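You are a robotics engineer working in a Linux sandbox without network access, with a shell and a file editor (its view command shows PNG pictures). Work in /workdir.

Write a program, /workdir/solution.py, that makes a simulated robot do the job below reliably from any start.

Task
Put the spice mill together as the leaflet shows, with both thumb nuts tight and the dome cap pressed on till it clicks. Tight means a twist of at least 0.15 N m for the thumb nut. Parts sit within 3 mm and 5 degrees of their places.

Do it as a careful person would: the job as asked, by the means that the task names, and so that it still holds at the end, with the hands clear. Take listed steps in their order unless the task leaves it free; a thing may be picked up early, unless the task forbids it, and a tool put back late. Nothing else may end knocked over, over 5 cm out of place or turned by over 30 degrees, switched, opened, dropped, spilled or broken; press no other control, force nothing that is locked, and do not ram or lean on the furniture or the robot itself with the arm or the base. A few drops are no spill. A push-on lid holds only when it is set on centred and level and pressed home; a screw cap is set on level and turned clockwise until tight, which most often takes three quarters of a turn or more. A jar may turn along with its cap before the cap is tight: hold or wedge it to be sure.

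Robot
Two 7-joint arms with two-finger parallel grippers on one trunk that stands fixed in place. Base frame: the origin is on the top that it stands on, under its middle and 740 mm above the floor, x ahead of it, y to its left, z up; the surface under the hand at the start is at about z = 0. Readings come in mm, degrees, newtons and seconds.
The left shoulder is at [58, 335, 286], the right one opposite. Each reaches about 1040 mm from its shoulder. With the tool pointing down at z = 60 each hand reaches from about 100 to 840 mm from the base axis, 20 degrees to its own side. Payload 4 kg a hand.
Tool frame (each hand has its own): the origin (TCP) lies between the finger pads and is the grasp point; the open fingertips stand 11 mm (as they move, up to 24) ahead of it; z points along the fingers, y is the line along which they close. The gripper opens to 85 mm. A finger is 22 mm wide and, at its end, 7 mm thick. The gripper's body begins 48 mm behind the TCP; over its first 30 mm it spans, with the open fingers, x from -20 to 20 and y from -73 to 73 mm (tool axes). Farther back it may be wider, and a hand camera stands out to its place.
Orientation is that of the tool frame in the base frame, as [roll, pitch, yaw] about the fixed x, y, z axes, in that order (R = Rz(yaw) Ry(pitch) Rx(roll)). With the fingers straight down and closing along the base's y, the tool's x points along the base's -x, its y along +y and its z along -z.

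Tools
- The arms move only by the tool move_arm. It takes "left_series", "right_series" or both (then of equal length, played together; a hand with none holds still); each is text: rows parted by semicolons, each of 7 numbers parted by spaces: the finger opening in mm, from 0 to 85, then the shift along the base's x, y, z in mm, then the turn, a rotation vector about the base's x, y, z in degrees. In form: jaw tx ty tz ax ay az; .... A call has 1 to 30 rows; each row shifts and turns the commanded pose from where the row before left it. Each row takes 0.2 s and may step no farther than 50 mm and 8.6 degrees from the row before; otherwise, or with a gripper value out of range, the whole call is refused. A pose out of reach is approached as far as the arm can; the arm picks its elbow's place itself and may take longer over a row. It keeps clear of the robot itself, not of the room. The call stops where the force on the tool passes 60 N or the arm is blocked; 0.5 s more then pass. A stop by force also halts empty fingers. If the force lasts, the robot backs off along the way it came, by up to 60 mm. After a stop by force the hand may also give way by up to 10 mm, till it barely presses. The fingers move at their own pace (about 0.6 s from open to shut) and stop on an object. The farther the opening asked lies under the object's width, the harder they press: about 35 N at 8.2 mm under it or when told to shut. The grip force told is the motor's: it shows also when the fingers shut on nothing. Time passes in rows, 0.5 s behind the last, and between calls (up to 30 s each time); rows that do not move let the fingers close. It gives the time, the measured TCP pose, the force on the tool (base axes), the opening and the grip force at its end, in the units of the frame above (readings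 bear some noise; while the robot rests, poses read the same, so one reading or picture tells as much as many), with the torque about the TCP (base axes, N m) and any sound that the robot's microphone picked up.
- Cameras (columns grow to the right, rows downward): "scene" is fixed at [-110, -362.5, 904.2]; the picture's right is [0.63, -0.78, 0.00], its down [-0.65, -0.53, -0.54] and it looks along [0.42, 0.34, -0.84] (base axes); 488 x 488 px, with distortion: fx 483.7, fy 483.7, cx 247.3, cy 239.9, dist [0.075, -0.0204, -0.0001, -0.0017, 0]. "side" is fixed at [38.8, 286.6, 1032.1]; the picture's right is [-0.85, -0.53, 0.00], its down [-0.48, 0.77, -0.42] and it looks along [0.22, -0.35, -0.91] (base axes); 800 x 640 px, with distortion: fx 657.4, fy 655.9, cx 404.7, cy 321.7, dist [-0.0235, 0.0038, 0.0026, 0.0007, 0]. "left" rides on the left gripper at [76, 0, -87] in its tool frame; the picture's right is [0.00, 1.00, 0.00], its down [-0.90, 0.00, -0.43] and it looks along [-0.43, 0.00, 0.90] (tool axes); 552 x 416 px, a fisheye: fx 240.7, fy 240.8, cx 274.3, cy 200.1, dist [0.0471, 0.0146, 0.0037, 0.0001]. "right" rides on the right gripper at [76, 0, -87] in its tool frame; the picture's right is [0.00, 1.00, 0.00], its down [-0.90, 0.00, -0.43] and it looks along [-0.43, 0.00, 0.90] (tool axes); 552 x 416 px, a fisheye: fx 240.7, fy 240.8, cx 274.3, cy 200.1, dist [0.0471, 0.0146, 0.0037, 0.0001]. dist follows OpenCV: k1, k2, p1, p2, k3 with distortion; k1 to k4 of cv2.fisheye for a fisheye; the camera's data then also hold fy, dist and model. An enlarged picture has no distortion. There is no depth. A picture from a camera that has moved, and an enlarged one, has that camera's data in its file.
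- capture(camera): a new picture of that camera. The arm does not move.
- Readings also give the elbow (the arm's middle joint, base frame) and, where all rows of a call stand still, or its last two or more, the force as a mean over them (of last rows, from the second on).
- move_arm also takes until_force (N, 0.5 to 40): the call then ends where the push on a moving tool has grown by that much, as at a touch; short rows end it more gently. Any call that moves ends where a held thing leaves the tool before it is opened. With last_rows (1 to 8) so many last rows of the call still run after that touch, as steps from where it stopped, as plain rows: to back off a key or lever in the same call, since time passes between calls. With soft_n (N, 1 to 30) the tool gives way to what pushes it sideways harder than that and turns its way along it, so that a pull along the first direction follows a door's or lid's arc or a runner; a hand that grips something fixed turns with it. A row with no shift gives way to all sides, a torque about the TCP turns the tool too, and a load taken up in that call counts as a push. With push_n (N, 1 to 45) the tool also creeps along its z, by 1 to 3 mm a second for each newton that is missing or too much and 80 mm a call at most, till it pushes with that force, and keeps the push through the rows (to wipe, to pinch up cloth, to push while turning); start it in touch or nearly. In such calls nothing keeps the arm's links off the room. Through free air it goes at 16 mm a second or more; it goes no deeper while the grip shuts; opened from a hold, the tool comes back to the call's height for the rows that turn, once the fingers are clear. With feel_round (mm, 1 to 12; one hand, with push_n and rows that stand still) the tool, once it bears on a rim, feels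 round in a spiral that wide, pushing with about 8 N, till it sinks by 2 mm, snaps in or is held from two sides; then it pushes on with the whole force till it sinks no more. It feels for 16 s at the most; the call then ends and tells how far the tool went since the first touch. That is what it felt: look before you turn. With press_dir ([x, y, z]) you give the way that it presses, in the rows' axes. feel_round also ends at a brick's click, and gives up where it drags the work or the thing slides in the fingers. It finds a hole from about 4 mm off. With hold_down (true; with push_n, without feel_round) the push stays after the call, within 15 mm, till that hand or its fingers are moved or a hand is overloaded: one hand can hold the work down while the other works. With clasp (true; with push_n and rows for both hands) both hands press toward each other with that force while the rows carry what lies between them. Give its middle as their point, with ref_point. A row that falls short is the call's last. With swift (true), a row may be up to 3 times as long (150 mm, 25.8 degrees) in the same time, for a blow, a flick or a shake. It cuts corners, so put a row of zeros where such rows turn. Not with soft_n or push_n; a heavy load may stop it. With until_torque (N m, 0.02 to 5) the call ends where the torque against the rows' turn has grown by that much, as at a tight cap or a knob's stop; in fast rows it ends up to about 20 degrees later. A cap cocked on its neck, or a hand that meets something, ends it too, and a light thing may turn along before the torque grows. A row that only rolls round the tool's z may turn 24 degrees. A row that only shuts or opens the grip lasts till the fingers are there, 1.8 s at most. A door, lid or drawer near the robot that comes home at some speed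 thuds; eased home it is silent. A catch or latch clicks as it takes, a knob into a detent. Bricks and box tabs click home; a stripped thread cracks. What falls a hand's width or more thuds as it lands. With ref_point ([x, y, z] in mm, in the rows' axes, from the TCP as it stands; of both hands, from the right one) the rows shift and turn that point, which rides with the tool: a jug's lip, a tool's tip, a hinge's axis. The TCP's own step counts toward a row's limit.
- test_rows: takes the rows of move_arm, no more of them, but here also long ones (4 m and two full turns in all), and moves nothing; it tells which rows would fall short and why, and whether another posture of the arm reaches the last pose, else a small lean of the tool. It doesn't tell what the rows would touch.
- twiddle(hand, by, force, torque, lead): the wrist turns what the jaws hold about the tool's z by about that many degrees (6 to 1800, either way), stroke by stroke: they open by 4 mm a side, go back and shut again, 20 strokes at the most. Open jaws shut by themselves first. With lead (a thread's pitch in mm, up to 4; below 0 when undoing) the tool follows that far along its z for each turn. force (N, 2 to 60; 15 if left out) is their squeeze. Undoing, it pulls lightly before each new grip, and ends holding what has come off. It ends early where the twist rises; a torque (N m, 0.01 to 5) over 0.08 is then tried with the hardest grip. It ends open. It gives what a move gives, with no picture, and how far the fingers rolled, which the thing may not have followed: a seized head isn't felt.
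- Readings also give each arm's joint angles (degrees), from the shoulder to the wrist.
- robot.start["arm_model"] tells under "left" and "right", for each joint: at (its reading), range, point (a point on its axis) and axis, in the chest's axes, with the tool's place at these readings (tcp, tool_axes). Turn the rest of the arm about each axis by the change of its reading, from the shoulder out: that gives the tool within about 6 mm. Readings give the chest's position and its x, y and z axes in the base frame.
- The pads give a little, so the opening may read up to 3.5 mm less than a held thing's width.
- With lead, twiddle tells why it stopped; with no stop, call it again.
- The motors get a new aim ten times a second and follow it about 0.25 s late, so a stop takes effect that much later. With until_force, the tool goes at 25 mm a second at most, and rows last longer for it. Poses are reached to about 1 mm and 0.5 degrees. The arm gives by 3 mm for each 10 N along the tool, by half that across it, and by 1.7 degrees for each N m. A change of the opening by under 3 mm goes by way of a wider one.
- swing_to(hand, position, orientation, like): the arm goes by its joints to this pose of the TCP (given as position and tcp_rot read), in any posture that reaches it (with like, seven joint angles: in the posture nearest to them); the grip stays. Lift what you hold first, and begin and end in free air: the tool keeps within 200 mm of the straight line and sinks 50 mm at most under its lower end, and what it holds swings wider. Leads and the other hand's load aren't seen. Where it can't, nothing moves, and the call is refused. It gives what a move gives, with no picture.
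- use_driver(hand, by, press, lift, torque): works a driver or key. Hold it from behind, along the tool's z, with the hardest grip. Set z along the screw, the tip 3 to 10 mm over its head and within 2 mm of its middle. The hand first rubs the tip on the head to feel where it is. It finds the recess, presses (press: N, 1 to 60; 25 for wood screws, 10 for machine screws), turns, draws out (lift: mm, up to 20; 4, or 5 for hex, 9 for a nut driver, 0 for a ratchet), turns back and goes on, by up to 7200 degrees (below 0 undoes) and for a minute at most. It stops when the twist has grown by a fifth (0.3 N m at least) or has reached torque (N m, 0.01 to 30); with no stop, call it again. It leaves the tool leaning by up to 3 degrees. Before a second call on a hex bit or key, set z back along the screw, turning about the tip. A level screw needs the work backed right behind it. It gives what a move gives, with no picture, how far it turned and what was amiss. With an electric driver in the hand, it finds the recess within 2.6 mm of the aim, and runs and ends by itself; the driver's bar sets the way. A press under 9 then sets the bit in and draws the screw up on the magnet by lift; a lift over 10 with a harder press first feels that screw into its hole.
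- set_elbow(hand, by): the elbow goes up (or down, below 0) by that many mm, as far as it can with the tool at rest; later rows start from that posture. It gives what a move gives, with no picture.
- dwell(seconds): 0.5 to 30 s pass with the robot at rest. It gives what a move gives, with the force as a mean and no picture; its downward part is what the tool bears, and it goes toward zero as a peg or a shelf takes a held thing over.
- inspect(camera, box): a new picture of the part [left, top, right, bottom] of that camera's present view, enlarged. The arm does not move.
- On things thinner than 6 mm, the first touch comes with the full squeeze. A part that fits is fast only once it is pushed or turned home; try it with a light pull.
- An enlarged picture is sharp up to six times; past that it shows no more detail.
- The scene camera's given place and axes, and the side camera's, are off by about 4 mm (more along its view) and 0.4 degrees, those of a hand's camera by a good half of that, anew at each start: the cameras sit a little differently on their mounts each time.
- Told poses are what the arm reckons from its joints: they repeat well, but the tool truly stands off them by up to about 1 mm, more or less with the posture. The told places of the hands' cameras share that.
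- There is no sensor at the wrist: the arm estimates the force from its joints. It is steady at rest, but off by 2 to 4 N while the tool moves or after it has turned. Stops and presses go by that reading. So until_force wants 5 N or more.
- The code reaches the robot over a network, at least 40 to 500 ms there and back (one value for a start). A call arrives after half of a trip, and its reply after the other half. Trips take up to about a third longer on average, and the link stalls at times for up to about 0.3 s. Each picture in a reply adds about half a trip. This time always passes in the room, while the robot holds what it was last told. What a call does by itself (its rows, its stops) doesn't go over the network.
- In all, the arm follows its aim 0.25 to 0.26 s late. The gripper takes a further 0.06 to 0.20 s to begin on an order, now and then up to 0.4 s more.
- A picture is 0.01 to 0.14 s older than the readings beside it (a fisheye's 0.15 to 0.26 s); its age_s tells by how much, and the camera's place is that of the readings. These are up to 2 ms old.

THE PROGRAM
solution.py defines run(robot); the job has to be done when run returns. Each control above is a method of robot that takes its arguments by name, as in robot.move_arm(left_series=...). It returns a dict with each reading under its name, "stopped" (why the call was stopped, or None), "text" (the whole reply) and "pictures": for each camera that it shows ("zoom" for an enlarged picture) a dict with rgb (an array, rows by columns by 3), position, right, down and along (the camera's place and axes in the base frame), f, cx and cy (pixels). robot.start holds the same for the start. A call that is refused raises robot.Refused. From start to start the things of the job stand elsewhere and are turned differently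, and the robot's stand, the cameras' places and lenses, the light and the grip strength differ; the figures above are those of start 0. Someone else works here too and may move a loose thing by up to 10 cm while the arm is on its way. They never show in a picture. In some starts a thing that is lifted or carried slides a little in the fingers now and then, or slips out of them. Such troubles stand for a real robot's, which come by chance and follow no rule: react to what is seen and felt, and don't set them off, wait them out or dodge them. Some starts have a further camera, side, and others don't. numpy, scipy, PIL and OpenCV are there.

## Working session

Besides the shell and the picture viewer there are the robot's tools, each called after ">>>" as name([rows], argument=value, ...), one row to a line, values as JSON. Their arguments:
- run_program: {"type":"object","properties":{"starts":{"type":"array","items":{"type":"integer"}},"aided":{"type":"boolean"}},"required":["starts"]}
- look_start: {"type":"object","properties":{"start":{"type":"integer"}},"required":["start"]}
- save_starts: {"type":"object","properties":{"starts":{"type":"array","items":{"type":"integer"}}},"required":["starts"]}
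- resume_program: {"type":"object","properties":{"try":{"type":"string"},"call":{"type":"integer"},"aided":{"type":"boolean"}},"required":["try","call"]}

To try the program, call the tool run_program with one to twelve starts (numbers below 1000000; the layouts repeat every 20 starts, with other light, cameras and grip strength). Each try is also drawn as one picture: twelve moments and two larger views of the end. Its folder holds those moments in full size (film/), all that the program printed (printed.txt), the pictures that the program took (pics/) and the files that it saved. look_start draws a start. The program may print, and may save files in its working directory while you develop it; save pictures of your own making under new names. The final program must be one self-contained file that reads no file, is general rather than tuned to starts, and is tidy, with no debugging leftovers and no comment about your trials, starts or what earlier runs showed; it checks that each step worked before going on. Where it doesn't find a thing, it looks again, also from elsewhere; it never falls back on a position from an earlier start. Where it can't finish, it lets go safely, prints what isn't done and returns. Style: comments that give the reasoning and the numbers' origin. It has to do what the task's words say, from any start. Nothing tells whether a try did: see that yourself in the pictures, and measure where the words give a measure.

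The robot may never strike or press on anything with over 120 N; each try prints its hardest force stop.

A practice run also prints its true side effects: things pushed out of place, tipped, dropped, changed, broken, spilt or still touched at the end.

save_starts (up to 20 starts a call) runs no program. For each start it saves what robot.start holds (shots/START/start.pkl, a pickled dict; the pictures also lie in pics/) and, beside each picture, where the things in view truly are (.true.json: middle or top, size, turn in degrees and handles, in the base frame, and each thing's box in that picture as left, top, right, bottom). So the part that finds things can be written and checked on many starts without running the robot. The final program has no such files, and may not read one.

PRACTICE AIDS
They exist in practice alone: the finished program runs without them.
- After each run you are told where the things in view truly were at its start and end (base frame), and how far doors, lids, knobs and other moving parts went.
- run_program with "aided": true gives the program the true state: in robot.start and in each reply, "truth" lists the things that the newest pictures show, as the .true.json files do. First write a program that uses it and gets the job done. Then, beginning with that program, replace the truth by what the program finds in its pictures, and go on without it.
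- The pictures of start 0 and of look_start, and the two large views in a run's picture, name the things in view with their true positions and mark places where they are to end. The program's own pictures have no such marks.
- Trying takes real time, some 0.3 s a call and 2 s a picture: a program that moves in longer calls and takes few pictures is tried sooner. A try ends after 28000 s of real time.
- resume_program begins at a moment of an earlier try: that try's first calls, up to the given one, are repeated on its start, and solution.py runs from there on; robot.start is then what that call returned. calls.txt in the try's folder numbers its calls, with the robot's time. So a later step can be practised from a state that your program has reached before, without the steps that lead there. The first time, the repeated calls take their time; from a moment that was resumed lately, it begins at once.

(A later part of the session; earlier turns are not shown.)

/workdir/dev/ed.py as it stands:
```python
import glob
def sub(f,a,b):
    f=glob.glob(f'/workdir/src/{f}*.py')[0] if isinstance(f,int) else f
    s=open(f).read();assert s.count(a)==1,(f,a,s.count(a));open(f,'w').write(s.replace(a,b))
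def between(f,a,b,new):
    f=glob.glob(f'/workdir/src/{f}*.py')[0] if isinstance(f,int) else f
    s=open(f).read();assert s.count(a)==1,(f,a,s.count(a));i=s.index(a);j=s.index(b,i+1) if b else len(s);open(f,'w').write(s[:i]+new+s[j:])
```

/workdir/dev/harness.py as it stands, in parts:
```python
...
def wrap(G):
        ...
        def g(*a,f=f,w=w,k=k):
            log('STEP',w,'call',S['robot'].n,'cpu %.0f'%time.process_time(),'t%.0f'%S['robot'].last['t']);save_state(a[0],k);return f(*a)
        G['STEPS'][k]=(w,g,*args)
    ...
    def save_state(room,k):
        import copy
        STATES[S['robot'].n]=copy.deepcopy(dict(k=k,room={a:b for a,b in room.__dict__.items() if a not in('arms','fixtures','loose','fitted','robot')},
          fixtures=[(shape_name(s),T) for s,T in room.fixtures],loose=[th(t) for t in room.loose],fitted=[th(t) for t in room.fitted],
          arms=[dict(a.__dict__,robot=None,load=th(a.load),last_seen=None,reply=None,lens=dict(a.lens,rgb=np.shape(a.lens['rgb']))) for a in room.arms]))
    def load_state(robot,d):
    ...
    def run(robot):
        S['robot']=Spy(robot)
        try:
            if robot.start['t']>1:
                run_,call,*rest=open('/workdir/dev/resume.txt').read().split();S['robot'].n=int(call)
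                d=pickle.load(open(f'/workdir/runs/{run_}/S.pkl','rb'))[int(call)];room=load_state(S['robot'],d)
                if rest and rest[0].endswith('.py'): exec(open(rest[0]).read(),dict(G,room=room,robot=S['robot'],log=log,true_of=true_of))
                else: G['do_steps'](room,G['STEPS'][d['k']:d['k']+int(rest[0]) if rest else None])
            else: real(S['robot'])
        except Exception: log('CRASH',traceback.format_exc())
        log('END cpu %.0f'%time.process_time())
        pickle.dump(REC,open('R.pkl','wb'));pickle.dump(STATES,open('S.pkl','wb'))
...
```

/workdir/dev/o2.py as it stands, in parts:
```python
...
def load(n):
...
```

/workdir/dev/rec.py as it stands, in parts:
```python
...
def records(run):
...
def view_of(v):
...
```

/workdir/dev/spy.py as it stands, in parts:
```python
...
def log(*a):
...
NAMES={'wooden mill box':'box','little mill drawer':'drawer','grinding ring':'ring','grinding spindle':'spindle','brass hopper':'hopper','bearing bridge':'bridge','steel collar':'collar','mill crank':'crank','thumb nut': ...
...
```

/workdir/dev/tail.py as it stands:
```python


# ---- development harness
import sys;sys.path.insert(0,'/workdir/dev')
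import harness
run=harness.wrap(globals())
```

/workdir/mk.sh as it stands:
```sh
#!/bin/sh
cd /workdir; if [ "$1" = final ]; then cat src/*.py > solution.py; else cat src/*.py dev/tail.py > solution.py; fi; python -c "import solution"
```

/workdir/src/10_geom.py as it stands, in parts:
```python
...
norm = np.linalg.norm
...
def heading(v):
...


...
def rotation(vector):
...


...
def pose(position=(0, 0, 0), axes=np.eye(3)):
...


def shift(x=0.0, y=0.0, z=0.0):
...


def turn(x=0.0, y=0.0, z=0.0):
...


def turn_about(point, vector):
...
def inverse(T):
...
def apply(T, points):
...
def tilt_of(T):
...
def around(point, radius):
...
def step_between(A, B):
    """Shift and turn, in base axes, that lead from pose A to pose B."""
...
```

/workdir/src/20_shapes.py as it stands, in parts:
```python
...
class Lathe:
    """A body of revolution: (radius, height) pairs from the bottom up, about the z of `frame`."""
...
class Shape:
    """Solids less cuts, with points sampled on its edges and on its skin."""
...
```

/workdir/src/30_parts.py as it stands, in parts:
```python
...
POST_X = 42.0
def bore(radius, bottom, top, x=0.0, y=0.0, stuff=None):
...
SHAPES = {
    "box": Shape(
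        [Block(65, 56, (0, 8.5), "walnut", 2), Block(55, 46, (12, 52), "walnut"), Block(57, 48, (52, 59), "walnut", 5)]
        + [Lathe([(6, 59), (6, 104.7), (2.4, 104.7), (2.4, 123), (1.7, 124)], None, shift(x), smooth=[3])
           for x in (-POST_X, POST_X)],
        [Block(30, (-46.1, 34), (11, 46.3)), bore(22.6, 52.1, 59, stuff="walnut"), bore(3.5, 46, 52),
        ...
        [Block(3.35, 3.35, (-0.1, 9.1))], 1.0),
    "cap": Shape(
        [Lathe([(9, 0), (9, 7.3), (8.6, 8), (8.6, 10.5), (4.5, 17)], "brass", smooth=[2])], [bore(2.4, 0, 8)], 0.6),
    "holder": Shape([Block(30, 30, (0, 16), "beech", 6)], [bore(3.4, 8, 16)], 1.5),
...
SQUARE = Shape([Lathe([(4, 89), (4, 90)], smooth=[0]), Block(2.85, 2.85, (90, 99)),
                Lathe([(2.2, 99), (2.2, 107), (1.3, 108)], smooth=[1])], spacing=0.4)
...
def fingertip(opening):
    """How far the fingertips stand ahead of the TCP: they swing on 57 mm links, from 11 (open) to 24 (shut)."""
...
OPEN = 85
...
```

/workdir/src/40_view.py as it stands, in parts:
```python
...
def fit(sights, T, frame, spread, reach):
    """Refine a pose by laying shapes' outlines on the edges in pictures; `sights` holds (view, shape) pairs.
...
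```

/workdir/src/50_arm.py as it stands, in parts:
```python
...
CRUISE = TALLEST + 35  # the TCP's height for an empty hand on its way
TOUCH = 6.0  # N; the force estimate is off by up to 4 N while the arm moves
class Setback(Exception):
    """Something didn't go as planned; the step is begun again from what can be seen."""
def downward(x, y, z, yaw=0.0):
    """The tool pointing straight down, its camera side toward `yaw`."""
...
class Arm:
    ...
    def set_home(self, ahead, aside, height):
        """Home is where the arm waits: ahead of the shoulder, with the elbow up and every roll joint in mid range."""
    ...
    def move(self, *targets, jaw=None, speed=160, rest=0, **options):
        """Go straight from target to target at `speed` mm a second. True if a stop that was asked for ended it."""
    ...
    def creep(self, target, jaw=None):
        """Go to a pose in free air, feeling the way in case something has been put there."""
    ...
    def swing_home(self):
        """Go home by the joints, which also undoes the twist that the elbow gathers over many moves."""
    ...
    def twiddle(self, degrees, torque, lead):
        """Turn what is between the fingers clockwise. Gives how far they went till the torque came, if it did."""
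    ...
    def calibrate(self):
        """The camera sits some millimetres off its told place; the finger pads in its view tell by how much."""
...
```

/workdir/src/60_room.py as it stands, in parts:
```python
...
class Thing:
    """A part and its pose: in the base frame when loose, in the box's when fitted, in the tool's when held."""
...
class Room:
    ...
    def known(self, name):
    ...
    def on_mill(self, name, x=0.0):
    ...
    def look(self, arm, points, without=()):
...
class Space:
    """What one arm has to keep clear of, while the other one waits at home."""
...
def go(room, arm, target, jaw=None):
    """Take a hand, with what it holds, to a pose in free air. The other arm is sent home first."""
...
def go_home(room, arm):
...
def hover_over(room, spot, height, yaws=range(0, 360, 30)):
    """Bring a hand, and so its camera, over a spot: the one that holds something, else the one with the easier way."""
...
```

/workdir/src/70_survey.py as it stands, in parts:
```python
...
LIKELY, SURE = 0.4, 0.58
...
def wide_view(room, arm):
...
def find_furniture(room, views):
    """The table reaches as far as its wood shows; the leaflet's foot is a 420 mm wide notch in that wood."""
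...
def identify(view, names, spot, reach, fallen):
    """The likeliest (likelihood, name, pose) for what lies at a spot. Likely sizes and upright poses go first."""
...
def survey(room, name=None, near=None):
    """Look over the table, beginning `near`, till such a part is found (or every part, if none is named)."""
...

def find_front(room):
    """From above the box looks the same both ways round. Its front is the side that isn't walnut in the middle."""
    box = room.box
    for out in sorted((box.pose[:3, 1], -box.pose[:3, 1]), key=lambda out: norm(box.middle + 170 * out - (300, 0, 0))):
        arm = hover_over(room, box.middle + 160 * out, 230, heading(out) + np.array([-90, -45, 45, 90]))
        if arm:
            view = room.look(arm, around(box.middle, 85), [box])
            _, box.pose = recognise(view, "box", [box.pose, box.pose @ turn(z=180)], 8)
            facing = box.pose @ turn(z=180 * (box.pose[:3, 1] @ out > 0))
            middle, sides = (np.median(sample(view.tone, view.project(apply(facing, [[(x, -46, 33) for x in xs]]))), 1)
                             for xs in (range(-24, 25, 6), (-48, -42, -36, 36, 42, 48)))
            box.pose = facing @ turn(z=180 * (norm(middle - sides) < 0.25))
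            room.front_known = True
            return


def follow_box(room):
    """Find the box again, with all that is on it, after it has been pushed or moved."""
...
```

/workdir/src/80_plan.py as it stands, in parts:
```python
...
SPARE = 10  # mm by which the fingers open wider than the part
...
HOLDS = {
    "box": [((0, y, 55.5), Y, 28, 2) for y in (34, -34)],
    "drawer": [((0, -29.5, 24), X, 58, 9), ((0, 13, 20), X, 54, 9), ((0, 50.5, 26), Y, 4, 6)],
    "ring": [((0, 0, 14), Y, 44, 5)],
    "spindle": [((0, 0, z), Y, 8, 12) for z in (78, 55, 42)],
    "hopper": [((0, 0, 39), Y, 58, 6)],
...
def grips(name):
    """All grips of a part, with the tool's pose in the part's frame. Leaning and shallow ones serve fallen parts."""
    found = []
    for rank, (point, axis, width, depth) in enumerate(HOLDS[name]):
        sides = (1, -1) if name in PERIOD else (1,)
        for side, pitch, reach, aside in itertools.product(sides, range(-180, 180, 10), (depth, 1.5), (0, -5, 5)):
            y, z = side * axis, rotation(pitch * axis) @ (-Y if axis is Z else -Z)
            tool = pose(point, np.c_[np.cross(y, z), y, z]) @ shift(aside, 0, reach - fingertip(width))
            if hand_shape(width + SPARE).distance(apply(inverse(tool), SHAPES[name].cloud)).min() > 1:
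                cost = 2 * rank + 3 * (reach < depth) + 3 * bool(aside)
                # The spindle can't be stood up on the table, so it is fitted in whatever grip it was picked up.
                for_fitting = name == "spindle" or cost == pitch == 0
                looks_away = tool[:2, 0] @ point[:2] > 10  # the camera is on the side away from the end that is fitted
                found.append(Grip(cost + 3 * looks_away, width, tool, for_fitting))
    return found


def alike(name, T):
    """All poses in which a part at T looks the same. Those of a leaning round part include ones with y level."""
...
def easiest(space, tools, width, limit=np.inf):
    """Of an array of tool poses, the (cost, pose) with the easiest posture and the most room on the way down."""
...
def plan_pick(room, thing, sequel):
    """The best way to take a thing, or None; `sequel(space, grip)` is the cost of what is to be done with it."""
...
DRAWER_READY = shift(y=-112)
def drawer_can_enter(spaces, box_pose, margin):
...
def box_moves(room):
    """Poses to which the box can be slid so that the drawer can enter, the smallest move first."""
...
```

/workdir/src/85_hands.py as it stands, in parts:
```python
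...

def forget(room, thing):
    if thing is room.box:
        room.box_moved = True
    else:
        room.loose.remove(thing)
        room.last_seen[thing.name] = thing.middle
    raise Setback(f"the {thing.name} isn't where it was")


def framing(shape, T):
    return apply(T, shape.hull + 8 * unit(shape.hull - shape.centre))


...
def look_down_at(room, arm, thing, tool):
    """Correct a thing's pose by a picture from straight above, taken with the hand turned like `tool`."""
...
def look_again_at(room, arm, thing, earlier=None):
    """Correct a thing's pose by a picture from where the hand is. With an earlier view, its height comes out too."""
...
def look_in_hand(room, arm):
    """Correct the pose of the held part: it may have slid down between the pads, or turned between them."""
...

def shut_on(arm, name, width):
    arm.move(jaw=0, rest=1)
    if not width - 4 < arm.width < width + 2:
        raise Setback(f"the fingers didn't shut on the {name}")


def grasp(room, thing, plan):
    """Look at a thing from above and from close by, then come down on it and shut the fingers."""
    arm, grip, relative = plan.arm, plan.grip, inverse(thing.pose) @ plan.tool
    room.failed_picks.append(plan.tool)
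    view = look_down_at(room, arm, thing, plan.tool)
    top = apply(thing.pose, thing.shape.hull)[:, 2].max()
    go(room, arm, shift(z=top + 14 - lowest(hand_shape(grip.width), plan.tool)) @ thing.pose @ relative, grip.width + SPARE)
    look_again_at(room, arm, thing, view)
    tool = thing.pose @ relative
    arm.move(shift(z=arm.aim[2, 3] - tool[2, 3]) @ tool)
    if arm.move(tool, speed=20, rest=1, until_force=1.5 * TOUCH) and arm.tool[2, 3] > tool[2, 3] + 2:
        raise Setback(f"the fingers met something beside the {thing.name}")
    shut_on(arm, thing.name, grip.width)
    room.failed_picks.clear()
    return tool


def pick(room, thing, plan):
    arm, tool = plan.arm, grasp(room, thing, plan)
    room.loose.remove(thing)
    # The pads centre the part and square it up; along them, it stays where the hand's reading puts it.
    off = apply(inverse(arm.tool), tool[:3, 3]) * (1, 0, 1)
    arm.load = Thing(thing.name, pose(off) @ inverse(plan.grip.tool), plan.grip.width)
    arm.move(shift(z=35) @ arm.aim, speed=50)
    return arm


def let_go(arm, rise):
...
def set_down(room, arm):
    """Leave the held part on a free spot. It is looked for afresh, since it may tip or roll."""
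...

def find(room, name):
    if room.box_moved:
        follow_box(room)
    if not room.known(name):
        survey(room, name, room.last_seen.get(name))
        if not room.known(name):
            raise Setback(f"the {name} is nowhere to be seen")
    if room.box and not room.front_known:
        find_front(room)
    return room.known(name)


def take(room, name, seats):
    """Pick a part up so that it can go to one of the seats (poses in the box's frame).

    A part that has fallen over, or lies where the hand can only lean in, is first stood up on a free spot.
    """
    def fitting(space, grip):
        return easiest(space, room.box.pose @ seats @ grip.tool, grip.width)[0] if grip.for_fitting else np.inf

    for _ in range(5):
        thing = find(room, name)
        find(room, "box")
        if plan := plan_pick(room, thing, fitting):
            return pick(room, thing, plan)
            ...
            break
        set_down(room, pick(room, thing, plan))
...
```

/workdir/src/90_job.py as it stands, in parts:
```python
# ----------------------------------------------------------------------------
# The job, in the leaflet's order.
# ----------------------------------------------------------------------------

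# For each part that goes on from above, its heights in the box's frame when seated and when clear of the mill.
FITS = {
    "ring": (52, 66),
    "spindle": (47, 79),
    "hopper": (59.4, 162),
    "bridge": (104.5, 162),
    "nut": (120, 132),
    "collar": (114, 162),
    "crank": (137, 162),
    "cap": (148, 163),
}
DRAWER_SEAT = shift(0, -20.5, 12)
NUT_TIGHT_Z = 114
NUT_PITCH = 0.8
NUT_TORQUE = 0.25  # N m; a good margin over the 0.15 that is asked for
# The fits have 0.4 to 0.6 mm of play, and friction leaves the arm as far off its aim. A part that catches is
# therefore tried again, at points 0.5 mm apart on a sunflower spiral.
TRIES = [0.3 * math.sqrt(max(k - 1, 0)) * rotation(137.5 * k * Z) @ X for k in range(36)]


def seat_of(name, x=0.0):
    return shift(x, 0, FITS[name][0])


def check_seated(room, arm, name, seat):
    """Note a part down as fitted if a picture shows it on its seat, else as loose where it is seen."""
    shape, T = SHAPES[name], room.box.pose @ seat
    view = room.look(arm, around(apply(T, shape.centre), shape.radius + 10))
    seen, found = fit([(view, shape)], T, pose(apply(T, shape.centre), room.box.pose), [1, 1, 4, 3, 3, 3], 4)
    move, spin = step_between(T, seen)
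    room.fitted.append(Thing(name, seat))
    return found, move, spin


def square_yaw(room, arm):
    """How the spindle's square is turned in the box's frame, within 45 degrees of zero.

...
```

View /tmp/m.png

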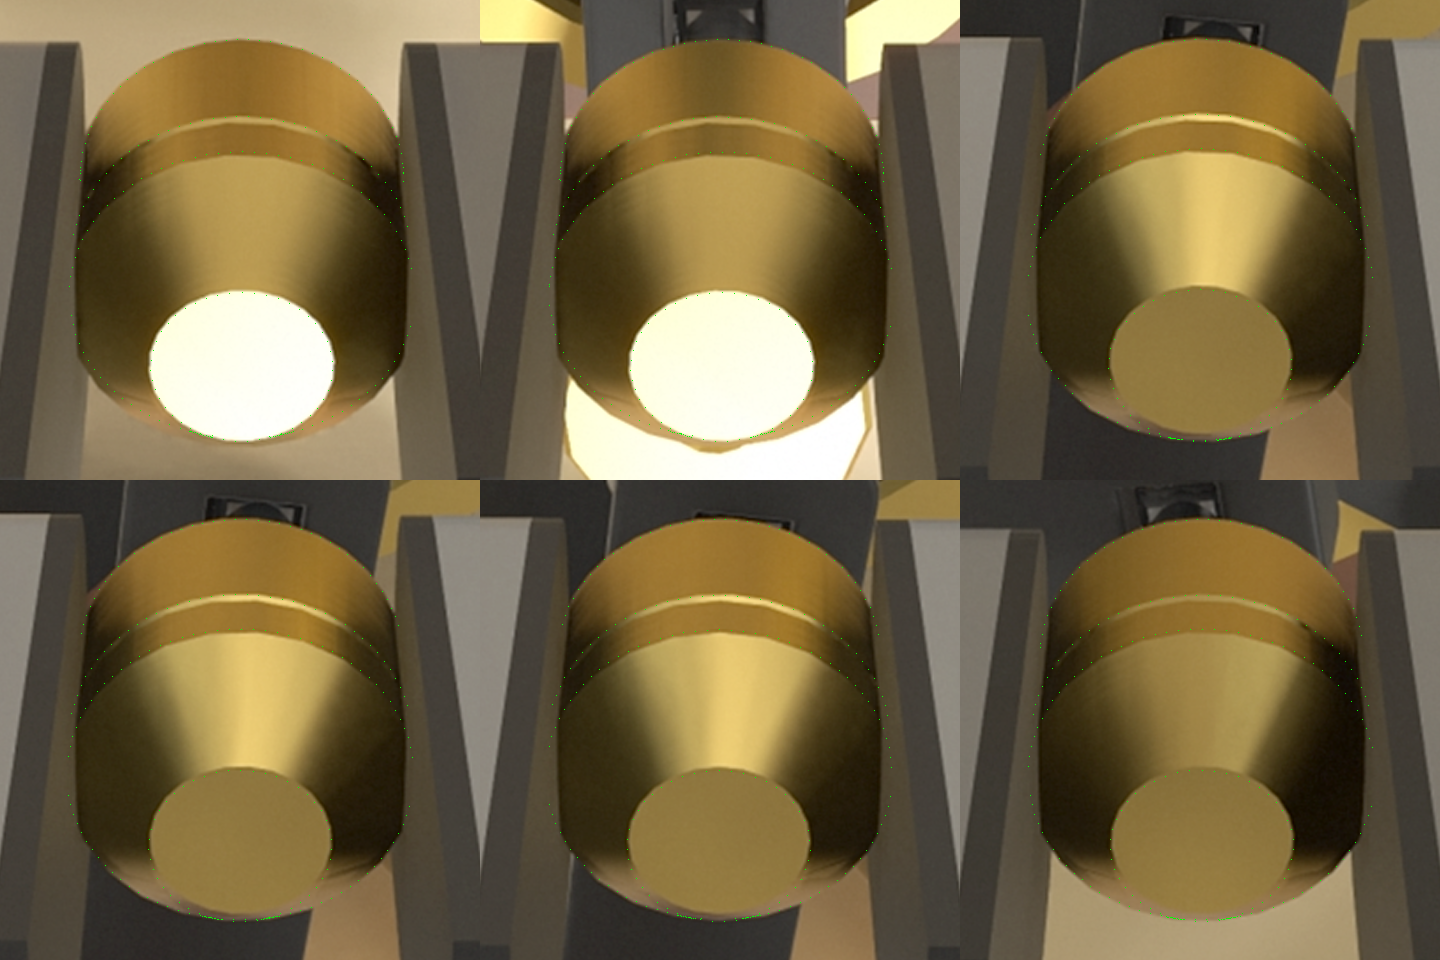

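```bash
cd /workdir && python - <<'E'
import sys;sys.path.insert(0,'dev')
from ed import *
sub(30,'''    "cap": Shape(
        [Lathe([(9, 0), (9, 7.3), (8.6, 8), (8.6, 10.5), (4.5, 17)], "brass", smooth=[2])], [bore(2.4, 0, 8)], 0.6),''',
'''    "cap": Shape([Lathe([(9, 0), (9, 8), (8.6, 11.2), (4.5, 17)], "brass")], [bore(2.4, 0, 8)], 0.6),''')
sub(80,'cost + 3 * looks_away','cost + 5 * looks_away')
sub(70,'''def find_front(room):''','''def search_mill(room, name):
    """Look for a part that has landed on the mill: on the plinth, the lid, the ring or the bridge, or on the spindle."""
    box = room.box
    if arm := hover_over(room, box.middle, 270):
        view = room.look(arm, around(box.middle + 30 * Z, 120))
        score, _, T = max((identify(view, [name], apply(box.pose, z * Z), 70, True) for z in (8.5, 59, 72, 114, 140)),
                          key=first)
        if score > SURE and not any(norm((box.pose @ thing.pose - T)[:2, 3]) < 15
                                    for thing in room.fitted if thing.name == name):
            room.loose.append(Thing(name, T))


def find_front(room):''')
between(85,'def find(room','def take','''def lost_at_mill(room, name):
    spot = room.last_seen.get(name)
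    return room.box and spot is not None and norm((spot - room.box.middle)[:2]) < 130


def find(room, name):
    if room.box_moved:
        follow_box(room)
    if not room.known(name) and lost_at_mill(room, name):
        search_mill(room, name)
    if not room.known(name):
        survey(room, name, room.last_seen.get(name))
    if not room.known(name):
        if room.box:
            room.last_seen[name] = room.box.middle
        # It may have been taken for another part, so the next search begins with no small part known.
        room.loose = [thing for thing in room.loose if thing.shape.radius > 30]
        raise Setback(f"the {name} is nowhere to be seen")
    if room.box and not room.front_known:
        find_front(room)
    return room.known(name)


''')
between(85,'def pick(','    room.loose.remove(thing)\n    # The pads','''def pick(room, thing, plan):
    arm, tool = plan.arm, grasp(room, thing, plan)
''')
between(85,'def forget','def framing','''def forget(room, thing, why="isn't where it was"):
    """Have a thing looked for afresh."""
    if thing is room.box:
        room.box_moved = True
    else:
        room.loose.remove(thing)
        room.last_seen[thing.name] = thing.middle
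    raise Setback(f"the {thing.name} {why}")


''')
between(85,'def shut_on','def grasp','''def shuts_on(arm, width):
    arm.move(jaw=0, rest=1)
    return width - 4 < arm.width < width + 2


''')
sub(85,'''        raise Setback(f"the fingers met something beside the {thing.name}")
    shut_on(arm, thing.name, grip.width)
''','''        forget(room, thing, "was in the fingers' way")
    if not shuts_on(arm, grip.width):
        forget(room, thing, "wasn't between the fingers")
''')
open('src/90_job.py','w').write('''# ----------------------------------------------------------------------------
# The job, in the leaflet's order.
# ----------------------------------------------------------------------------

# For each part that goes on from above, its heights in the box's frame when seated and when clear of the mill.
FITS = {
    "ring": (52, 66),
    "spindle": (47, 79),
    "hopper": (59.4, 162),
    "bridge": (104.5, 162),
    "nut": (119.5, 132),
    "collar": (114, 162),
    "crank": (137, 162),
    "cap": (147, 163),
}
DRAWER_SEAT = shift(0, -20, 12)
NUT_TIGHT_Z = 114
NUT_PITCH = 0.8
# N m. The wrist's estimate may be 0.15 too high, so a nut that feels snug gets a last, firm turn: there the pads slip.
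SNUG, FIRM = 0.22, 0.45
SQUARE_PLAY = 7  # degrees either way, of the 5.7 mm square in the crank's hole; the free crank droops by as much
CAP_PUSH = 7  # mm past the seat; the arm gives 3 mm for 10 N, so this presses with about 20 N
# The fits have 0.4 to 0.6 mm of play, and friction leaves the arm as far off its aim. A part that catches is
# therefore tried again, at points 0.5 mm apart on a sunflower spiral.
TRIES = [0.3 * math.sqrt(max(k - 1, 0)) * rotation(137.5 * k * Z) @ X for k in range(24)]
ATTEMPTS = 6


def seat_of(name, x=0.0):
    return shift(x, 0, FITS[name][0])


def shows_seated(room, arm, name, seat):
    """Whether a picture from where the hand is shows the part within 3 mm and 5 degrees of its seat."""
    look_again_at(room, arm, room.box)
    part = Thing(name, room.box.pose @ seat @ turn(y=SQUARE_PLAY * (name == "crank")))
    view = room.look(arm, around(part.middle, part.shape.radius + 10), [room.on_mill(name, seat[0, 3])])
    spread = [1, 4, 0, 0, 0, 2] if name == "drawer" else [1, 1, 4, 3, 3, 3]  # of the drawer only the front shows
    seen, found = fit([(view, part.shape)], part.pose, pose(part.middle, room.box.pose), spread, 4)
    off, spin = Thing(name, seen).middle - part.middle, step_between(part.pose, seen)[1]
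    return found > 0.7 and norm(off) < 3 and norm(spin) < 5


def is_seated(room, name, seat, arm=None):
    """Note a part down as fitted if it is seen on its seat: from where that arm is, or else from above the mill."""
    if not (arm and shows_seated(room, arm, name, seat)):
        arm = hover_over(room, apply(find(room, "box").pose, seat[:3, 3] + (0, -45, 0)), CRUISE + 10)
        if not (arm and shows_seated(room, arm, name, seat)):
            return False
    room.fitted = [thing for thing in room.fitted if thing is not room.on_mill(name, seat[0, 3])] + [Thing(name, seat)]
    return True


def square_yaw(room, arm):
    """How the spindle's square is turned in the box's frame, within 45 degrees of zero.

    Its outline alone looks the same for a turn either way, so it is looked at from two sides.
    """
    spindle = room.on_mill("spindle")
    T, views = room.box.pose @ spindle.pose, []
    top = apply(T, SQUARE.centre)
    for aside in (-30, 30):
        go(room, arm, pose(top, arm.aim) @ shift(-50, aside, -52))
        views.append(room.look(arm, around(top, 14), [spindle]))
    fits = [fit([(view, SQUARE) for view in views], T @ turn(z=yaw), T, [1, 1, 1, 0, 0, 10], 1.2)
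            for yaw in range(-45, 45, 15)]
    return wrap(heading((inverse(room.box.pose) @ max(fits, key=second)[0])[:3, 0]), 90)


def feel_onto(room, arm, seat):
    """Lower the held part till it bears on its seat. Where it catches higher up, lift it and try a little aside."""
    name = arm.load.name
    seated, _ = FITS[name]
    # The cap only goes halfway down its pin: eased further, it would click before it has levelled the drooping crank.
    aim, enough = (seated + 2.5, seated + 4.7) if name == "cap" else (seated - 3, seated + 2.2)

    def tool_at(height, aside):
        return room.box.pose @ pose(aside + (height - seated) * Z) @ seat @ inverse(arm.load.pose)

    def height():
        return seated + (inverse(room.box.pose) @ arm.tool @ arm.load.pose - seat)[2, 3]

    caught, k = np.inf, 0
    while k < len(TRIES):
        arm.move(tool_at(height(), TRIES[k]))
        arm.move(tool_at(aim, TRIES[k]), speed=6, rest=1, until_force=TOUCH)
        if height() < enough:
            return
        k, caught = 1 if height() < caught - 4 else k + 1, min(caught, height())
        arm.move(shift(z=3.5) @ arm.aim, speed=20)
        if k % 4 == 1:
            look_in_hand(room, arm)
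        if k % 12 == 1:
            look_again_at(room, arm, room.box)
    raise Setback(f"the {name} doesn't go onto its seat")


def put_on(room, name, x=0.0):
    """Fit a part from above."""
    seated, clear = FITS[name]
    seat = seat_of(name, x)
    if lost_at_mill(room, name) and is_seated(room, name, seat):
        return
    arm = take(room, name, alike(name, seat))
    _, tool = easiest(Space(room, arm), room.box.pose @ alike(name, seat) @ inverse(arm.load.pose), arm.load.width)
    if tool is None:
        raise Setback(f"there is no room to fit the {name}")
    goal = inverse(room.box.pose) @ tool @ arm.load.pose
    view = look_down_at(room, arm, room.box, tool)
    look_in_hand(room, arm)
    yaw = square_yaw(room, arm) if name == "crank" else 0
    goal = goal @ turn(z=yaw)
    go(room, arm, shift(z=clear - seated) @ room.box.pose @ goal @ inverse(arm.load.pose))
    look_again_at(room, arm, room.box, view)
    look_in_hand(room, arm)
    feel_onto(room, arm, goal)
    if name == "crank":  # the leaflet shows it along the bridge; going a little past that brings the spindle in line too
        start, past = shift(z=1.5) @ arm.aim, -yaw - math.copysign(SQUARE_PLAY, yaw)
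        way = np.r_[np.linspace(0, past, 16), np.linspace(past, -yaw, 4)]
        arm.move(*[turn_about(room.box.pose[:3, 3], angle * Z) @ start for angle in way], rest=2)
    if name == "cap":
        arm.move(shift(z=-CAP_PUSH) @ room.box.pose @ goal @ inverse(arm.load.pose), speed=50, rest=3)
    room.last_seen[name] = room.box.middle
    let_go(arm, max(clear - seated, 25))
    if not is_seated(room, name, seat, arm) and not (name == "cap" and arm.heard_click):
        raise Setback(f"the {name} isn't on its seat")
    del room.last_seen[name]


def clear_front(room):
    """Slide the box a little if the drawer has no room to go in."""
    box, drawer = find(room, "box"), find(room, "drawer")
    if drawer_can_enter([Space(room, arm, [box, drawer]) for arm in room.arms], box.pose, 1):
        return
    for T in itertools.islice(box_moves(room), 8):
        def sliding(space, grip):
            return easiest(space, T[None] @ grip.tool, grip.width)[0] if tilt_of(grip.tool) > 179 else np.inf

        if plan := plan_pick(room, box, sliding):
            arm = plan.arm
            grasp(room, box, plan)
            arm.move(shift(z=arm.aim[2, 3] + 0.5 - (T @ plan.grip.tool)[2, 3]) @ T @ plan.grip.tool, speed=30, rest=2)
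            box.pose = T
            let_go(arm, 90)
            look_down_at(room, arm, box, arm.aim)
            return
    raise Setback("there is no room in front of the box")


def put_drawer_in(room):
    """Slide the drawer in till the fingers, which hold its front, are about to meet the box."""
    clear_front(room)
    arm, box = take(room, "drawer", DRAWER_READY[None]), room.box
    drawer, level_grip = arm.load, inverse(arm.load.pose)
    view = look_down_at(room, arm, box, box.pose @ DRAWER_READY @ level_grip)
    look_in_hand(room, arm)
    go(room, arm, box.pose @ shift(z=18) @ DRAWER_READY @ inverse(drawer.pose))
    look_again_at(room, arm, box, view)
    # With 2.3 mm of headroom it has to be level to under a degree. No picture tells that, but the table makes it so.
    arm.move(box.pose @ DRAWER_READY @ inverse(drawer.pose), speed=10, rest=1, until_force=TOUCH)
    arm.load, room.last_seen["drawer"] = None, (box.pose @ DRAWER_READY)[:3, 3]
    arm.move(jaw=drawer.width + SPARE, rest=1)
    arm.move(box.pose @ DRAWER_READY @ level_grip, rest=2)
    if not shuts_on(arm, drawer.width):
        raise Setback("the drawer wasn't between the fingers")
    arm.load, drawer.pose = drawer, inverse(level_grip)

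    def tool_at(depth):
        return box.pose @ shift(0, depth, 13.1) @ DRAWER_READY @ level_grip

    arm.move(tool_at(0), speed=30)
    try:
        for depth in (22, 48, 78):  # the light box gives way before a touch can be felt, so it is watched instead
            before = box.pose
            stopped = arm.move(tool_at(depth), speed=15, rest=1, until_force=2 * TOUCH)
            look_again_at(room, arm, box)
            if stopped or (inverse(before) @ box.pose)[1, 3] > depth / 5:
                raise Setback("the drawer caught on the box")
    except Setback:
        if arm.load:
            arm.move(tool_at(0), speed=30)
        raise
    let_go(arm, 60)
    room.fitted.append(Thing("drawer", shift(0, depth, 12) @ DRAWER_READY))


def hand_for(room, tools, width):
    """The arm that takes one of the tool poses (in the box's frame) most easily, and that pose."""
    box = find(room, "box")
    cost, tool, arm = min(((*easiest(Space(room, arm), box.pose @ tools, width), arm) for arm in room.arms), key=first)
    if tool is None:
        raise Setback("neither hand has room at the mill")
    return arm, inverse(box.pose) @ tool


def push_drawer_home(room):
    # The side of the shut fingers, 11 mm from the TCP, meets the knob, which ends 52.5 mm before the drawer's origin.
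    tools = np.array([DRAWER_SEAT @ downward(0, -88.5, 36, yaw) for yaw in (-90, 90)])
    arm, tool = hand_for(room, tools, 0)
    view = look_down_at(room, arm, room.box, room.box.pose @ tool)
    go(room, arm, room.box.pose @ tool, jaw=0)
    look_again_at(room, arm, room.box, view)
    arm.move(room.box.pose @ shift(y=28.5) @ tool, speed=10, rest=1, until_force=2 * TOUCH)
    arm.move(room.box.pose @ tool, room.box.pose @ shift(z=70) @ tool, speed=60, rest=1)
    if not is_seated(room, "drawer", DRAWER_SEAT, arm):
        raise Setback("the drawer isn't home")


def tighten(room, x):
    width = HOLDS["nut"][0][2]
    # With the fingertips at 120 mm the pads cover the knurl all the way down, and the knuckles clear the spindle.
    tools = np.array([downward(x, 0, 120 + fingertip(width), yaw) for yaw in range(0, 360, 30)])
    arm, tool = hand_for(room, tools, width)
    view = look_down_at(room, arm, room.box, room.box.pose @ tool)
    for _ in range(5):  # a call makes about two and a half of the six turns
        go(room, arm, room.box.pose @ shift(z=25) @ tool, jaw=width + SPARE)
        look_again_at(room, arm, room.box, view)
        view = None
        if arm.move(room.box.pose @ shift(z=25) @ tool, room.box.pose @ tool, speed=20, rest=1, until_force=1.5 * TOUCH):
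            raise Setback("the fingers met something beside the nut")
        tight = arm.twiddle(1800, SNUG, NUT_PITCH) < np.inf
        if tight:
            arm.twiddle(25, FIRM, NUT_PITCH)
            tight = arm.twiddle(25, SNUG, NUT_PITCH) < 15
        arm.move(shift(z=25) @ arm.aim, jaw=width + SPARE, speed=60, rest=1)
        if tight and is_seated(room, "nut", shift(x, 0, NUT_TIGHT_Z), arm):
            return
    raise Setback("the nut doesn't come tight")


def press_cap(room):
    """If the cap hasn't clicked as it went on, press on it with the shut fingers."""
    if any(arm.heard_click for arm in room.arms):
        return
    top = FITS["cap"][0] + SHAPES["cap"].high[2] + fingertip(0)
    arm, tool = hand_for(room, np.array([downward(0, 0, top + 12, yaw) for yaw in range(0, 360, 30)]), 0)
    go(room, arm, room.box.pose @ tool, jaw=0)
    look_again_at(room, arm, room.box)
    arm.creep(room.box.pose @ shift(z=-7) @ tool)
    arm.move(room.box.pose @ shift(z=-12 - 1.5 * CAP_PUSH) @ tool, speed=50, rest=3)
    arm.move(shift(z=50) @ arm.aim, speed=60)
    if not arm.heard_click:
        raise Setback("the cap didn't click")


def get_ready(room):
    for arm in room.arms:
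        arm.set_home(370, 0, 330)
        arm.move(shift(z=380 - arm.aim[2, 3]) @ arm.aim, pose(arm.home[:3, 3] + 50 * Z, arm.aim))
    views = []
    for arm in room.arms:
        arm.swing_home()
        arm.calibrate()
    for arm, pitch in itertools.product(room.arms, (12, -20)):
        arm.move(arm.home @ turn(y=pitch), rest=2)
        views.append(wide_view(room, arm))
    find_furniture(room, views)
    for arm in room.arms:  # from now on each waits high up and swung outward, as far as the wall allows
        arm.set_home(330, min(120 * np.sign(arm.shoulder[1]), room.table[1, 1] - 115 - arm.shoulder[1]), 410)


def stand_back(room):
    for arm in room.arms:
        go_home(room, arm)


STEPS = [
    ("get ready", get_ready),
    ("look over the table", survey),
    ("put the drawer in", put_drawer_in),
    ("push the drawer home", push_drawer_home),
    ("fit the grinding ring", put_on, "ring"),
    ("fit the spindle", put_on, "spindle"),
    ("fit the hopper", put_on, "hopper"),
    ("fit the bridge", put_on, "bridge"),
    ("put the first thumb nut on", put_on, "nut", -POST_X),
    ("tighten the first thumb nut", tighten, -POST_X),
    ("put the second thumb nut on", put_on, "nut", POST_X),
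    ("tighten the second thumb nut", tighten, POST_X),
    ("fit the collar", put_on, "collar"),
    ("fit the crank", put_on, "crank"),
    ("put the dome cap on", put_on, "cap"),
    ("press the dome cap home", press_cap),
]


def recover(room):
    """After a setback: hands up and empty."""
    for arm in room.arms:
        if arm.aim[2, 3] < CRUISE:
            if not arm.load:
                arm.move(jaw=min(arm.opening + 4, OPEN))
            arm.move(shift(z=CRUISE + 10 - arm.aim[2, 3]) @ arm.aim, speed=50)
        if arm.load:
            set_down(room, arm)


def manages(room, words, step, *arguments):
    for attempt in range(ATTEMPTS):
        try:
            if attempt:
                recover(room)
            step(room, *arguments)
            return True
        except Setback as setback:
            print(f"Trying to {words}: {setback}.")
    return False


def do_steps(room, steps):
    for k, step in enumerate(steps):
        if not manages(room, *step):
            print("Not done:", ", ".join(words for words, *_ in steps[k:]))
            manages(room, "let go", recover)
            break
    else:
        print("The mill is put together.")
    manages(room, "stand back", stand_back)


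def run(robot):
    do_steps(Room(robot), STEPS)
''')
E
sed -i 's/,reply=None//' dev/harness.py
./mk.sh; cd dev; python - <<'E'
from rec import *
for run in('023_start7','026_start7','027_start7','028_start7','029_start7'):
  for r in records(run):
    if r['name']=='cap' and r['who']=='look_in_hand' and r['views'][0]['file']:
        v=view_of(r['views'][0]);T,f=fit([(v,SHAPES['cap'])],r['T'],r['frame'],r['spread'],r['reach']);D=inverse(r['frame'])@T@inverse(r['T'])@r['frame'];print(round(f,2),D[:3,3],round(tilt_of(T),1))
for run in sorted(os.listdir('../runs')):
  if not os.path.exists(f'../runs/{run}/R.pkl'): continue
  for r in records(run):
    if r['who']=='check_seated' and r['name'] in('drawer','crank'):
        v=view_of(r['views'][0]);n=r['name'];p=Thing(n,r['T']@turn(y=7*(n=='crank'))@shift(y=.5*(n=='drawer')))
        T,f=fit([(v,p.shape)],p.pose,pose(p.middle,r['frame']),[1,4,0,0,0,2] if n=='drawer' else r['spread'],4)
        print(run,n,round(f,2),r['frame'][:3,:3].T@(Thing(n,T).middle-p.middle),step_between(p.pose,T)[1])
        if n=='drawer':
            for dy in(4,7,13):
                T,f=fit([(v,p.shape)],p.pose@shift(y=dy),pose(p.middle,r['frame']),[1,4,0,0,0,2],4);print('    ',dy,round(f,2),(inverse(p.pose@shift(y=dy))@T)[:3,3])
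E
```

```text
0.94 [-0.77  0.05  0.86] 0.7
0.95 [ 0.   -0.    0.24] 0.2
0.97 [ 0.98  0.02 -1.36] 2.8
0.97 [ 0.9   0.01 -1.95] 2.8
0.95 [ 0.91 -0.04 -0.98] 2.6
0.98 [ 0.75  0.03 -0.7 ] 2.3
017_start18 drawer 0.89 [-0.5   0.53 -0.  ] [ 0.    0.   -0.44]
     4 0.5 [-0.7   0.27  0.  ]
     7 0.46 [-0.45 -0.47 -0.  ]
     13 0.28 [-0.1   1.43 -0.  ]
018_start18 drawer 0.92 [ 0.19  0.5  -0.  ] [-0.    0.   -0.24]
     4 0.53 [0.17 0.33 0.  ]
     7 0.47 [ 0.04 -0.46 -0.  ]
     13 0.25 [-0.07  1.42 -0.  ]
019_start7 drawer 1.0 [-0.68  1.45  0.  ] [-0.   -0.    0.01]
     4 1.0 [-0.66 -2.55  0.  ]
     7 0.0 [0. 0. 0.]
     13 0.0 [0. 0. 0.]
021_start0 drawer 1.0 [-0.65  1.15  0.  ] [-0.   -0.   -0.13]
     4 1.0 [-0.68 -2.82  0.  ]
     7 0.0 [0. 0. 0.]
     13 0.0 [0. 0. 0.]
022_start0 drawer 1.0 [-0.27  1.32  0.  ] [-0.    0.   -0.14]
     4 1.0 [-0.26 -2.68  0.  ]
     7 0.0 [0. 0. 0.]
     13 0.0 [0. 0. 0.]
022_start7 drawer 0.99 [-0.54  1.43  0.  ] [-0.    0.   -1.49]
     4 0.99 [-0.56 -2.55  0.  ]
     7 0.0 [0. 0. 0.]
     13 0.0 [0. 0. 0.]
023_start0 drawer 1.0 [0.16 1.78 0.  ] [-0.   -0.    0.25]
     4 1.0 [ 0.16 -2.21  0.  ]
     7 0.0 [0. 0. 0.]
     13 0.0 [0. 0. 0.]
023_start7 drawer 0.97 [-0.84  1.75  0.  ] [-0.    0.   -1.23]
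     4 1.0 [-1.46 -1.71  0.  ]
     7 0.0 [0. 0. 0.]
     13 0.0 [0. 0. 0.]
023_start7 crank 0.93 [ 1.14  1.36 -0.94] [-1.65  0.63  2.32]
```

```bash
cd /workdir && python - <<'E'
import sys;sys.path.insert(0,'dev')
from ed import *
sub(30,'[(9, 0), (9, 8), (8.6, 11.2), (4.5, 17)]','[(9, 0), (9, 8.3), (9, 11.6), (4.5, 17)]')
sub(90,'shift(0, -20, 12)','shift(0, -19.5, 12)')
sub(90,'shift(y=28.5)','shift(y=28)')
sub('dev/harness.py',"""            log('STEP',w,""","""            S[k]=S.get(k,0)+1
            if S[k]>3 or S['robot'].n>900: raise RuntimeError('dev stop')
            log('STEP',w,time.strftime('%H:%M'),""")
sub('dev/harness.py',"""        log('END cpu""","""        if S['robot'].truth:
            tr={}
            for c in S['robot'].start['pictures']:
                if c in('scene','side'): S['robot'].capture(camera=c);tr.update({(t['name'],tuple(t['centre'])):t for t in S['robot'].truth})
            b=[t for t in tr.values() if t['name']=='wooden mill box'][0];B=G['inverse'](G['shift'](*b['centre'][:2])@G['turn'](z=b['yaw']))
            log('FINAL',[(NAMES.get(t['name']),[round(v) for v in G['apply'](B,t['centre'])],round(G['wrap'](t['yaw']-b['yaw'])),t['tilt']) for t in tr.values() if NAMES.get(t['name']) not in(None,'box','holder')])
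        log('END cpu""")
E
./mk.sh
```

```text
(no output)
```

>>> run_program(starts=[1,4,14,18], aided=true)

```text
start 1: the program ran to its end; ended at 1282 s after 426 calls; force stops 0; side effects: none; picture: runs/032_start1/film.png
truly, at the start (base frame, mm): wooden mill box middle [166.0, -12.0, 62.0], turned -46.0 degrees; little mill drawer middle [332.0, -291.0, 18.0], turned -77.0 degrees; grinding ring middle [409.0, 12.0, 10.0], turned 98.0 degrees; grinding spindle middle [262.0, 284.0, 54.0], turned 47.0 degrees; brass hopper middle [431.0, 93.0, 22.0], turned 177.0 degrees; bearing bridge middle [416.0, 269.0, 5.0], turned -54.0 degrees; steel collar middle [383.0, -89.0, 11.0], turned -9.0 degrees; mill crank middle [197.0, -276.0, 19.0], turned -64.0 degrees; thumb nut middle [344.0, -40.0, 7.0], turned 152.0 degrees; thumb nut middle [27.0, -86.0, 7.0], turned -24.0 degrees; dome cap middle [315.0, -204.0, 9.0], turned -59.0 degrees; leaflet middle [579.0, -10.0, 133.0], turned -90.0 degrees; spindle holder middle [340.0, 150.0, 8.0], turned -90.0 degrees
truly, at the end (base frame, mm): wooden mill box middle [180.0, -9.0, 62.0], turned -39.0 degrees; little mill drawer middle [168.0, -24.0, 30.0], turned -39.0 degrees; grinding ring middle [180.0, -10.0, 62.0], turned 95.0 degrees; grinding spindle middle [180.0, -9.0, 101.0], turned 51.0 degrees; brass hopper middle [181.0, -10.0, 82.0], turned 138.0 degrees; bearing bridge middle [180.0, -9.0, 109.0], turned -40.0 degrees; steel collar middle [181.0, -10.0, 125.0], turned -15.0 degrees; mill crank middle [208.0, -31.0, 154.0], turned -39.0 degrees; thumb nut middle [212.0, -36.0, 121.0], turned 91.0 degrees; thumb nut middle [147.0, 17.0, 121.0], turned -44.0 degrees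; dome cap middle [181.0, -10.0, 155.0], turned -50.0 degrees
Trying to put the first thumb nut on: the nut slipped out of the fingers.
Trying to fit the collar: the collar isn't where it was.
The mill is put together.

start 4: the program ran to its end; ended at 151 s after 70 calls; force stops 0; side effects: none; picture: runs/032_start4/film.png
truly, at the start (base frame, mm): wooden mill box middle [335.0, 0.0, 62.0], turned -86.0 degrees; little mill drawer middle [198.0, -143.0, 18.0], turned 133.0 degrees; grinding ring middle [393.0, 228.0, 10.0], turned 175.0 degrees; grinding spindle middle [286.0, 104.0, 15.0], turned -178.0 degrees; brass hopper middle [121.0, 48.0, 22.0], turned -7.0 degrees; bearing bridge middle [359.0, 280.0, 5.0], turned -178.0 degrees; steel collar middle [194.0, -15.0, 11.0], turned 29.0 degrees; mill crank middle [363.0, -176.0, 19.0], turned 24.0 degrees; thumb nut middle [437.0, -28.0, 7.0], turned 94.0 degrees; thumb nut middle [235.0, -325.0, 7.0], turned 18.0 degrees; dome cap middle [375.0, -122.0, 9.0], turned 180.0 degrees; leaflet middle [579.0, -10.0, 133.0], turned -90.0 degrees; spindle holder middle [262.0, 190.0, 8.0], turned -86.0 degrees
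truly, at the end (base frame, mm): wooden mill box middle [335.0, 0.0, 62.0], turned -86.0 degrees; little mill drawer middle [198.0, -143.0, 18.0], turned 133.0 degrees; grinding ring middle [393.0, 228.0, 10.0], turned 175.0 degrees; grinding spindle middle [286.0, 104.0, 15.0], turned -178.0 degrees; brass hopper middle [121.0, 48.0, 22.0], turned -7.0 degrees; bearing bridge middle [359.0, 280.0, 5.0], turned -178.0 degrees; steel collar middle [194.0, -15.0, 11.0], turned 29.0 degrees; mill crank middle [363.0, -176.0, 19.0], turned 24.0 degrees; thumb nut middle [437.0, -28.0, 7.0], turned 94.0 degrees; thumb nut middle [235.0, -325.0, 7.0], turned 18.0 degrees; dome cap middle [375.0, -122.0, 9.0], turned 180.0 degrees; spindle holder middle [262.0, 190.0, 8.0], turned -86.0 degrees; leaflet middle [579.0, -10.0, 133.0], turned -90.0 degrees
Trying to put the drawer in: there is no room in front of the box.
Trying to put the drawer in: there is no room in front of the box.
Trying to put the drawer in: there is no room in front of the box.

start 14: the program ran to its end; ended at 1297 s after 432 calls; force stops 0; side effects: none; picture: runs/032_start14/film.png
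truly, at the start (base frame, mm): wooden mill box middle [347.0, -22.0, 62.0], turned -106.0 degrees; little mill drawer middle [194.0, -304.0, 18.0], turned 164.0 degrees; grinding ring middle [431.0, 333.0, 10.0], turned -158.0 degrees; grinding spindle middle [222.0, 226.0, 54.0], turned -176.0 degrees; brass hopper middle [229.0, 315.0, 22.0], turned -168.0 degrees; bearing bridge middle [440.0, 203.0, 5.0], turned 109.0 degrees; steel collar middle [99.0, -87.0, 11.0], turned -16.0 degrees; mill crank middle [361.0, -326.0, 19.0], turned 124.0 degrees; thumb nut middle [225.0, -91.0, 7.0], turned 1.0 degrees; thumb nut middle [336.0, -164.0, 7.0], turned -30.0 degrees; dome cap middle [50.0, -95.0, 9.0], turned 130.0 degrees; leaflet middle [567.0, -83.0, 133.0], turned -91.0 degrees; spindle holder middle [340.0, 150.0, 8.0], turned -90.0 degrees
truly, at the end (base frame, mm): wooden mill box middle [349.0, -22.0, 62.0], turned -106.0 degrees; little mill drawer middle [331.0, -16.0, 30.0], turned -106.0 degrees; grinding ring middle [349.0, -23.0, 62.0], turned 125.0 degrees; grinding spindle middle [349.0, -23.0, 101.0], turned 164.0 degrees; brass hopper middle [350.0, -23.0, 82.0], turned 179.0 degrees; bearing bridge middle [349.0, -23.0, 109.0], turned 73.0 degrees; steel collar middle [349.0, -24.0, 125.0], turned 2.0 degrees; mill crank middle [339.0, -57.0, 154.0], turned -106.0 degrees; thumb nut middle [361.0, 18.0, 121.0], turned -1.0 degrees; thumb nut middle [337.0, -63.0, 121.0], turned -73.0 degrees; dome cap middle [349.0, -25.0, 155.0], turned 101.0 degrees
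Trying to fit the bridge: the bridge slipped out of the fingers.
The mill is put together.

start 18: the program ran to its end; ended at 444 s after 220 calls; force stops 0; side effects: none; picture: runs/032_start18/film.png
truly, at the start (base frame, mm): wooden mill box middle [377.0, 104.0, 62.0], turned -90.0 degrees; little mill drawer middle [145.0, -178.0, 18.0], turned -108.0 degrees; grinding ring middle [288.0, 302.0, 10.0], turned 0.0 degrees; grinding spindle middle [384.0, 208.0, 54.0], turned -108.0 degrees; brass hopper middle [252.0, 221.0, 22.0], turned -117.0 degrees; bearing bridge middle [523.0, 443.0, 5.0], turned -28.0 degrees; steel collar middle [477.0, 110.0, 11.0], turned -148.0 degrees; mill crank middle [170.0, -2.0, 19.0], turned -165.0 degrees; thumb nut middle [127.0, -64.0, 7.0], turned -172.0 degrees; thumb nut middle [338.0, -213.0, 7.0], turned -101.0 degrees; dome cap middle [457.0, 1.0, 9.0], turned 125.0 degrees; leaflet middle [616.0, 109.0, 133.0], turned -88.0 degrees; spindle holder middle [390.0, 300.0, 8.0], turned -90.0 degrees
truly, at the end (base frame, mm): wooden mill box middle [377.0, 104.0, 62.0], turned -90.0 degrees; little mill drawer middle [357.0, 105.0, 30.0], turned -90.0 degrees; grinding ring middle [377.0, 104.0, 62.0], turned -5.0 degrees; grinding spindle middle [377.0, 104.0, 100.0], turned -98.0 degrees; brass hopper middle [377.0, 105.0, 82.0], turned -131.0 degrees; bearing bridge middle [475.0, 368.0, 5.0], turned -53.0 degrees; steel collar middle [477.0, 110.0, 11.0], turned -148.0 degrees; mill crank middle [170.0, -2.0, 19.0], turned -165.0 degrees; thumb nut middle [127.0, -64.0, 7.0], turned -172.0 degrees; thumb nut middle [338.0, -213.0, 7.0], turned -101.0 degrees; dome cap middle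 [457.0, 1.0, 9.0], turned 125.0 degrees; spindle holder middle [390.0, 300.0, 8.0], turned -90.0 degrees; leaflet middle [616.0, 109.0, 133.0], turned -88.0 degrees
Trying to fit the bridge: the bridge slipped out of the fingers.
Trying to fit the bridge: the bridge slipped out of the fingers.
Trying to fit the bridge: the bridge slipped out of the fingers.
```

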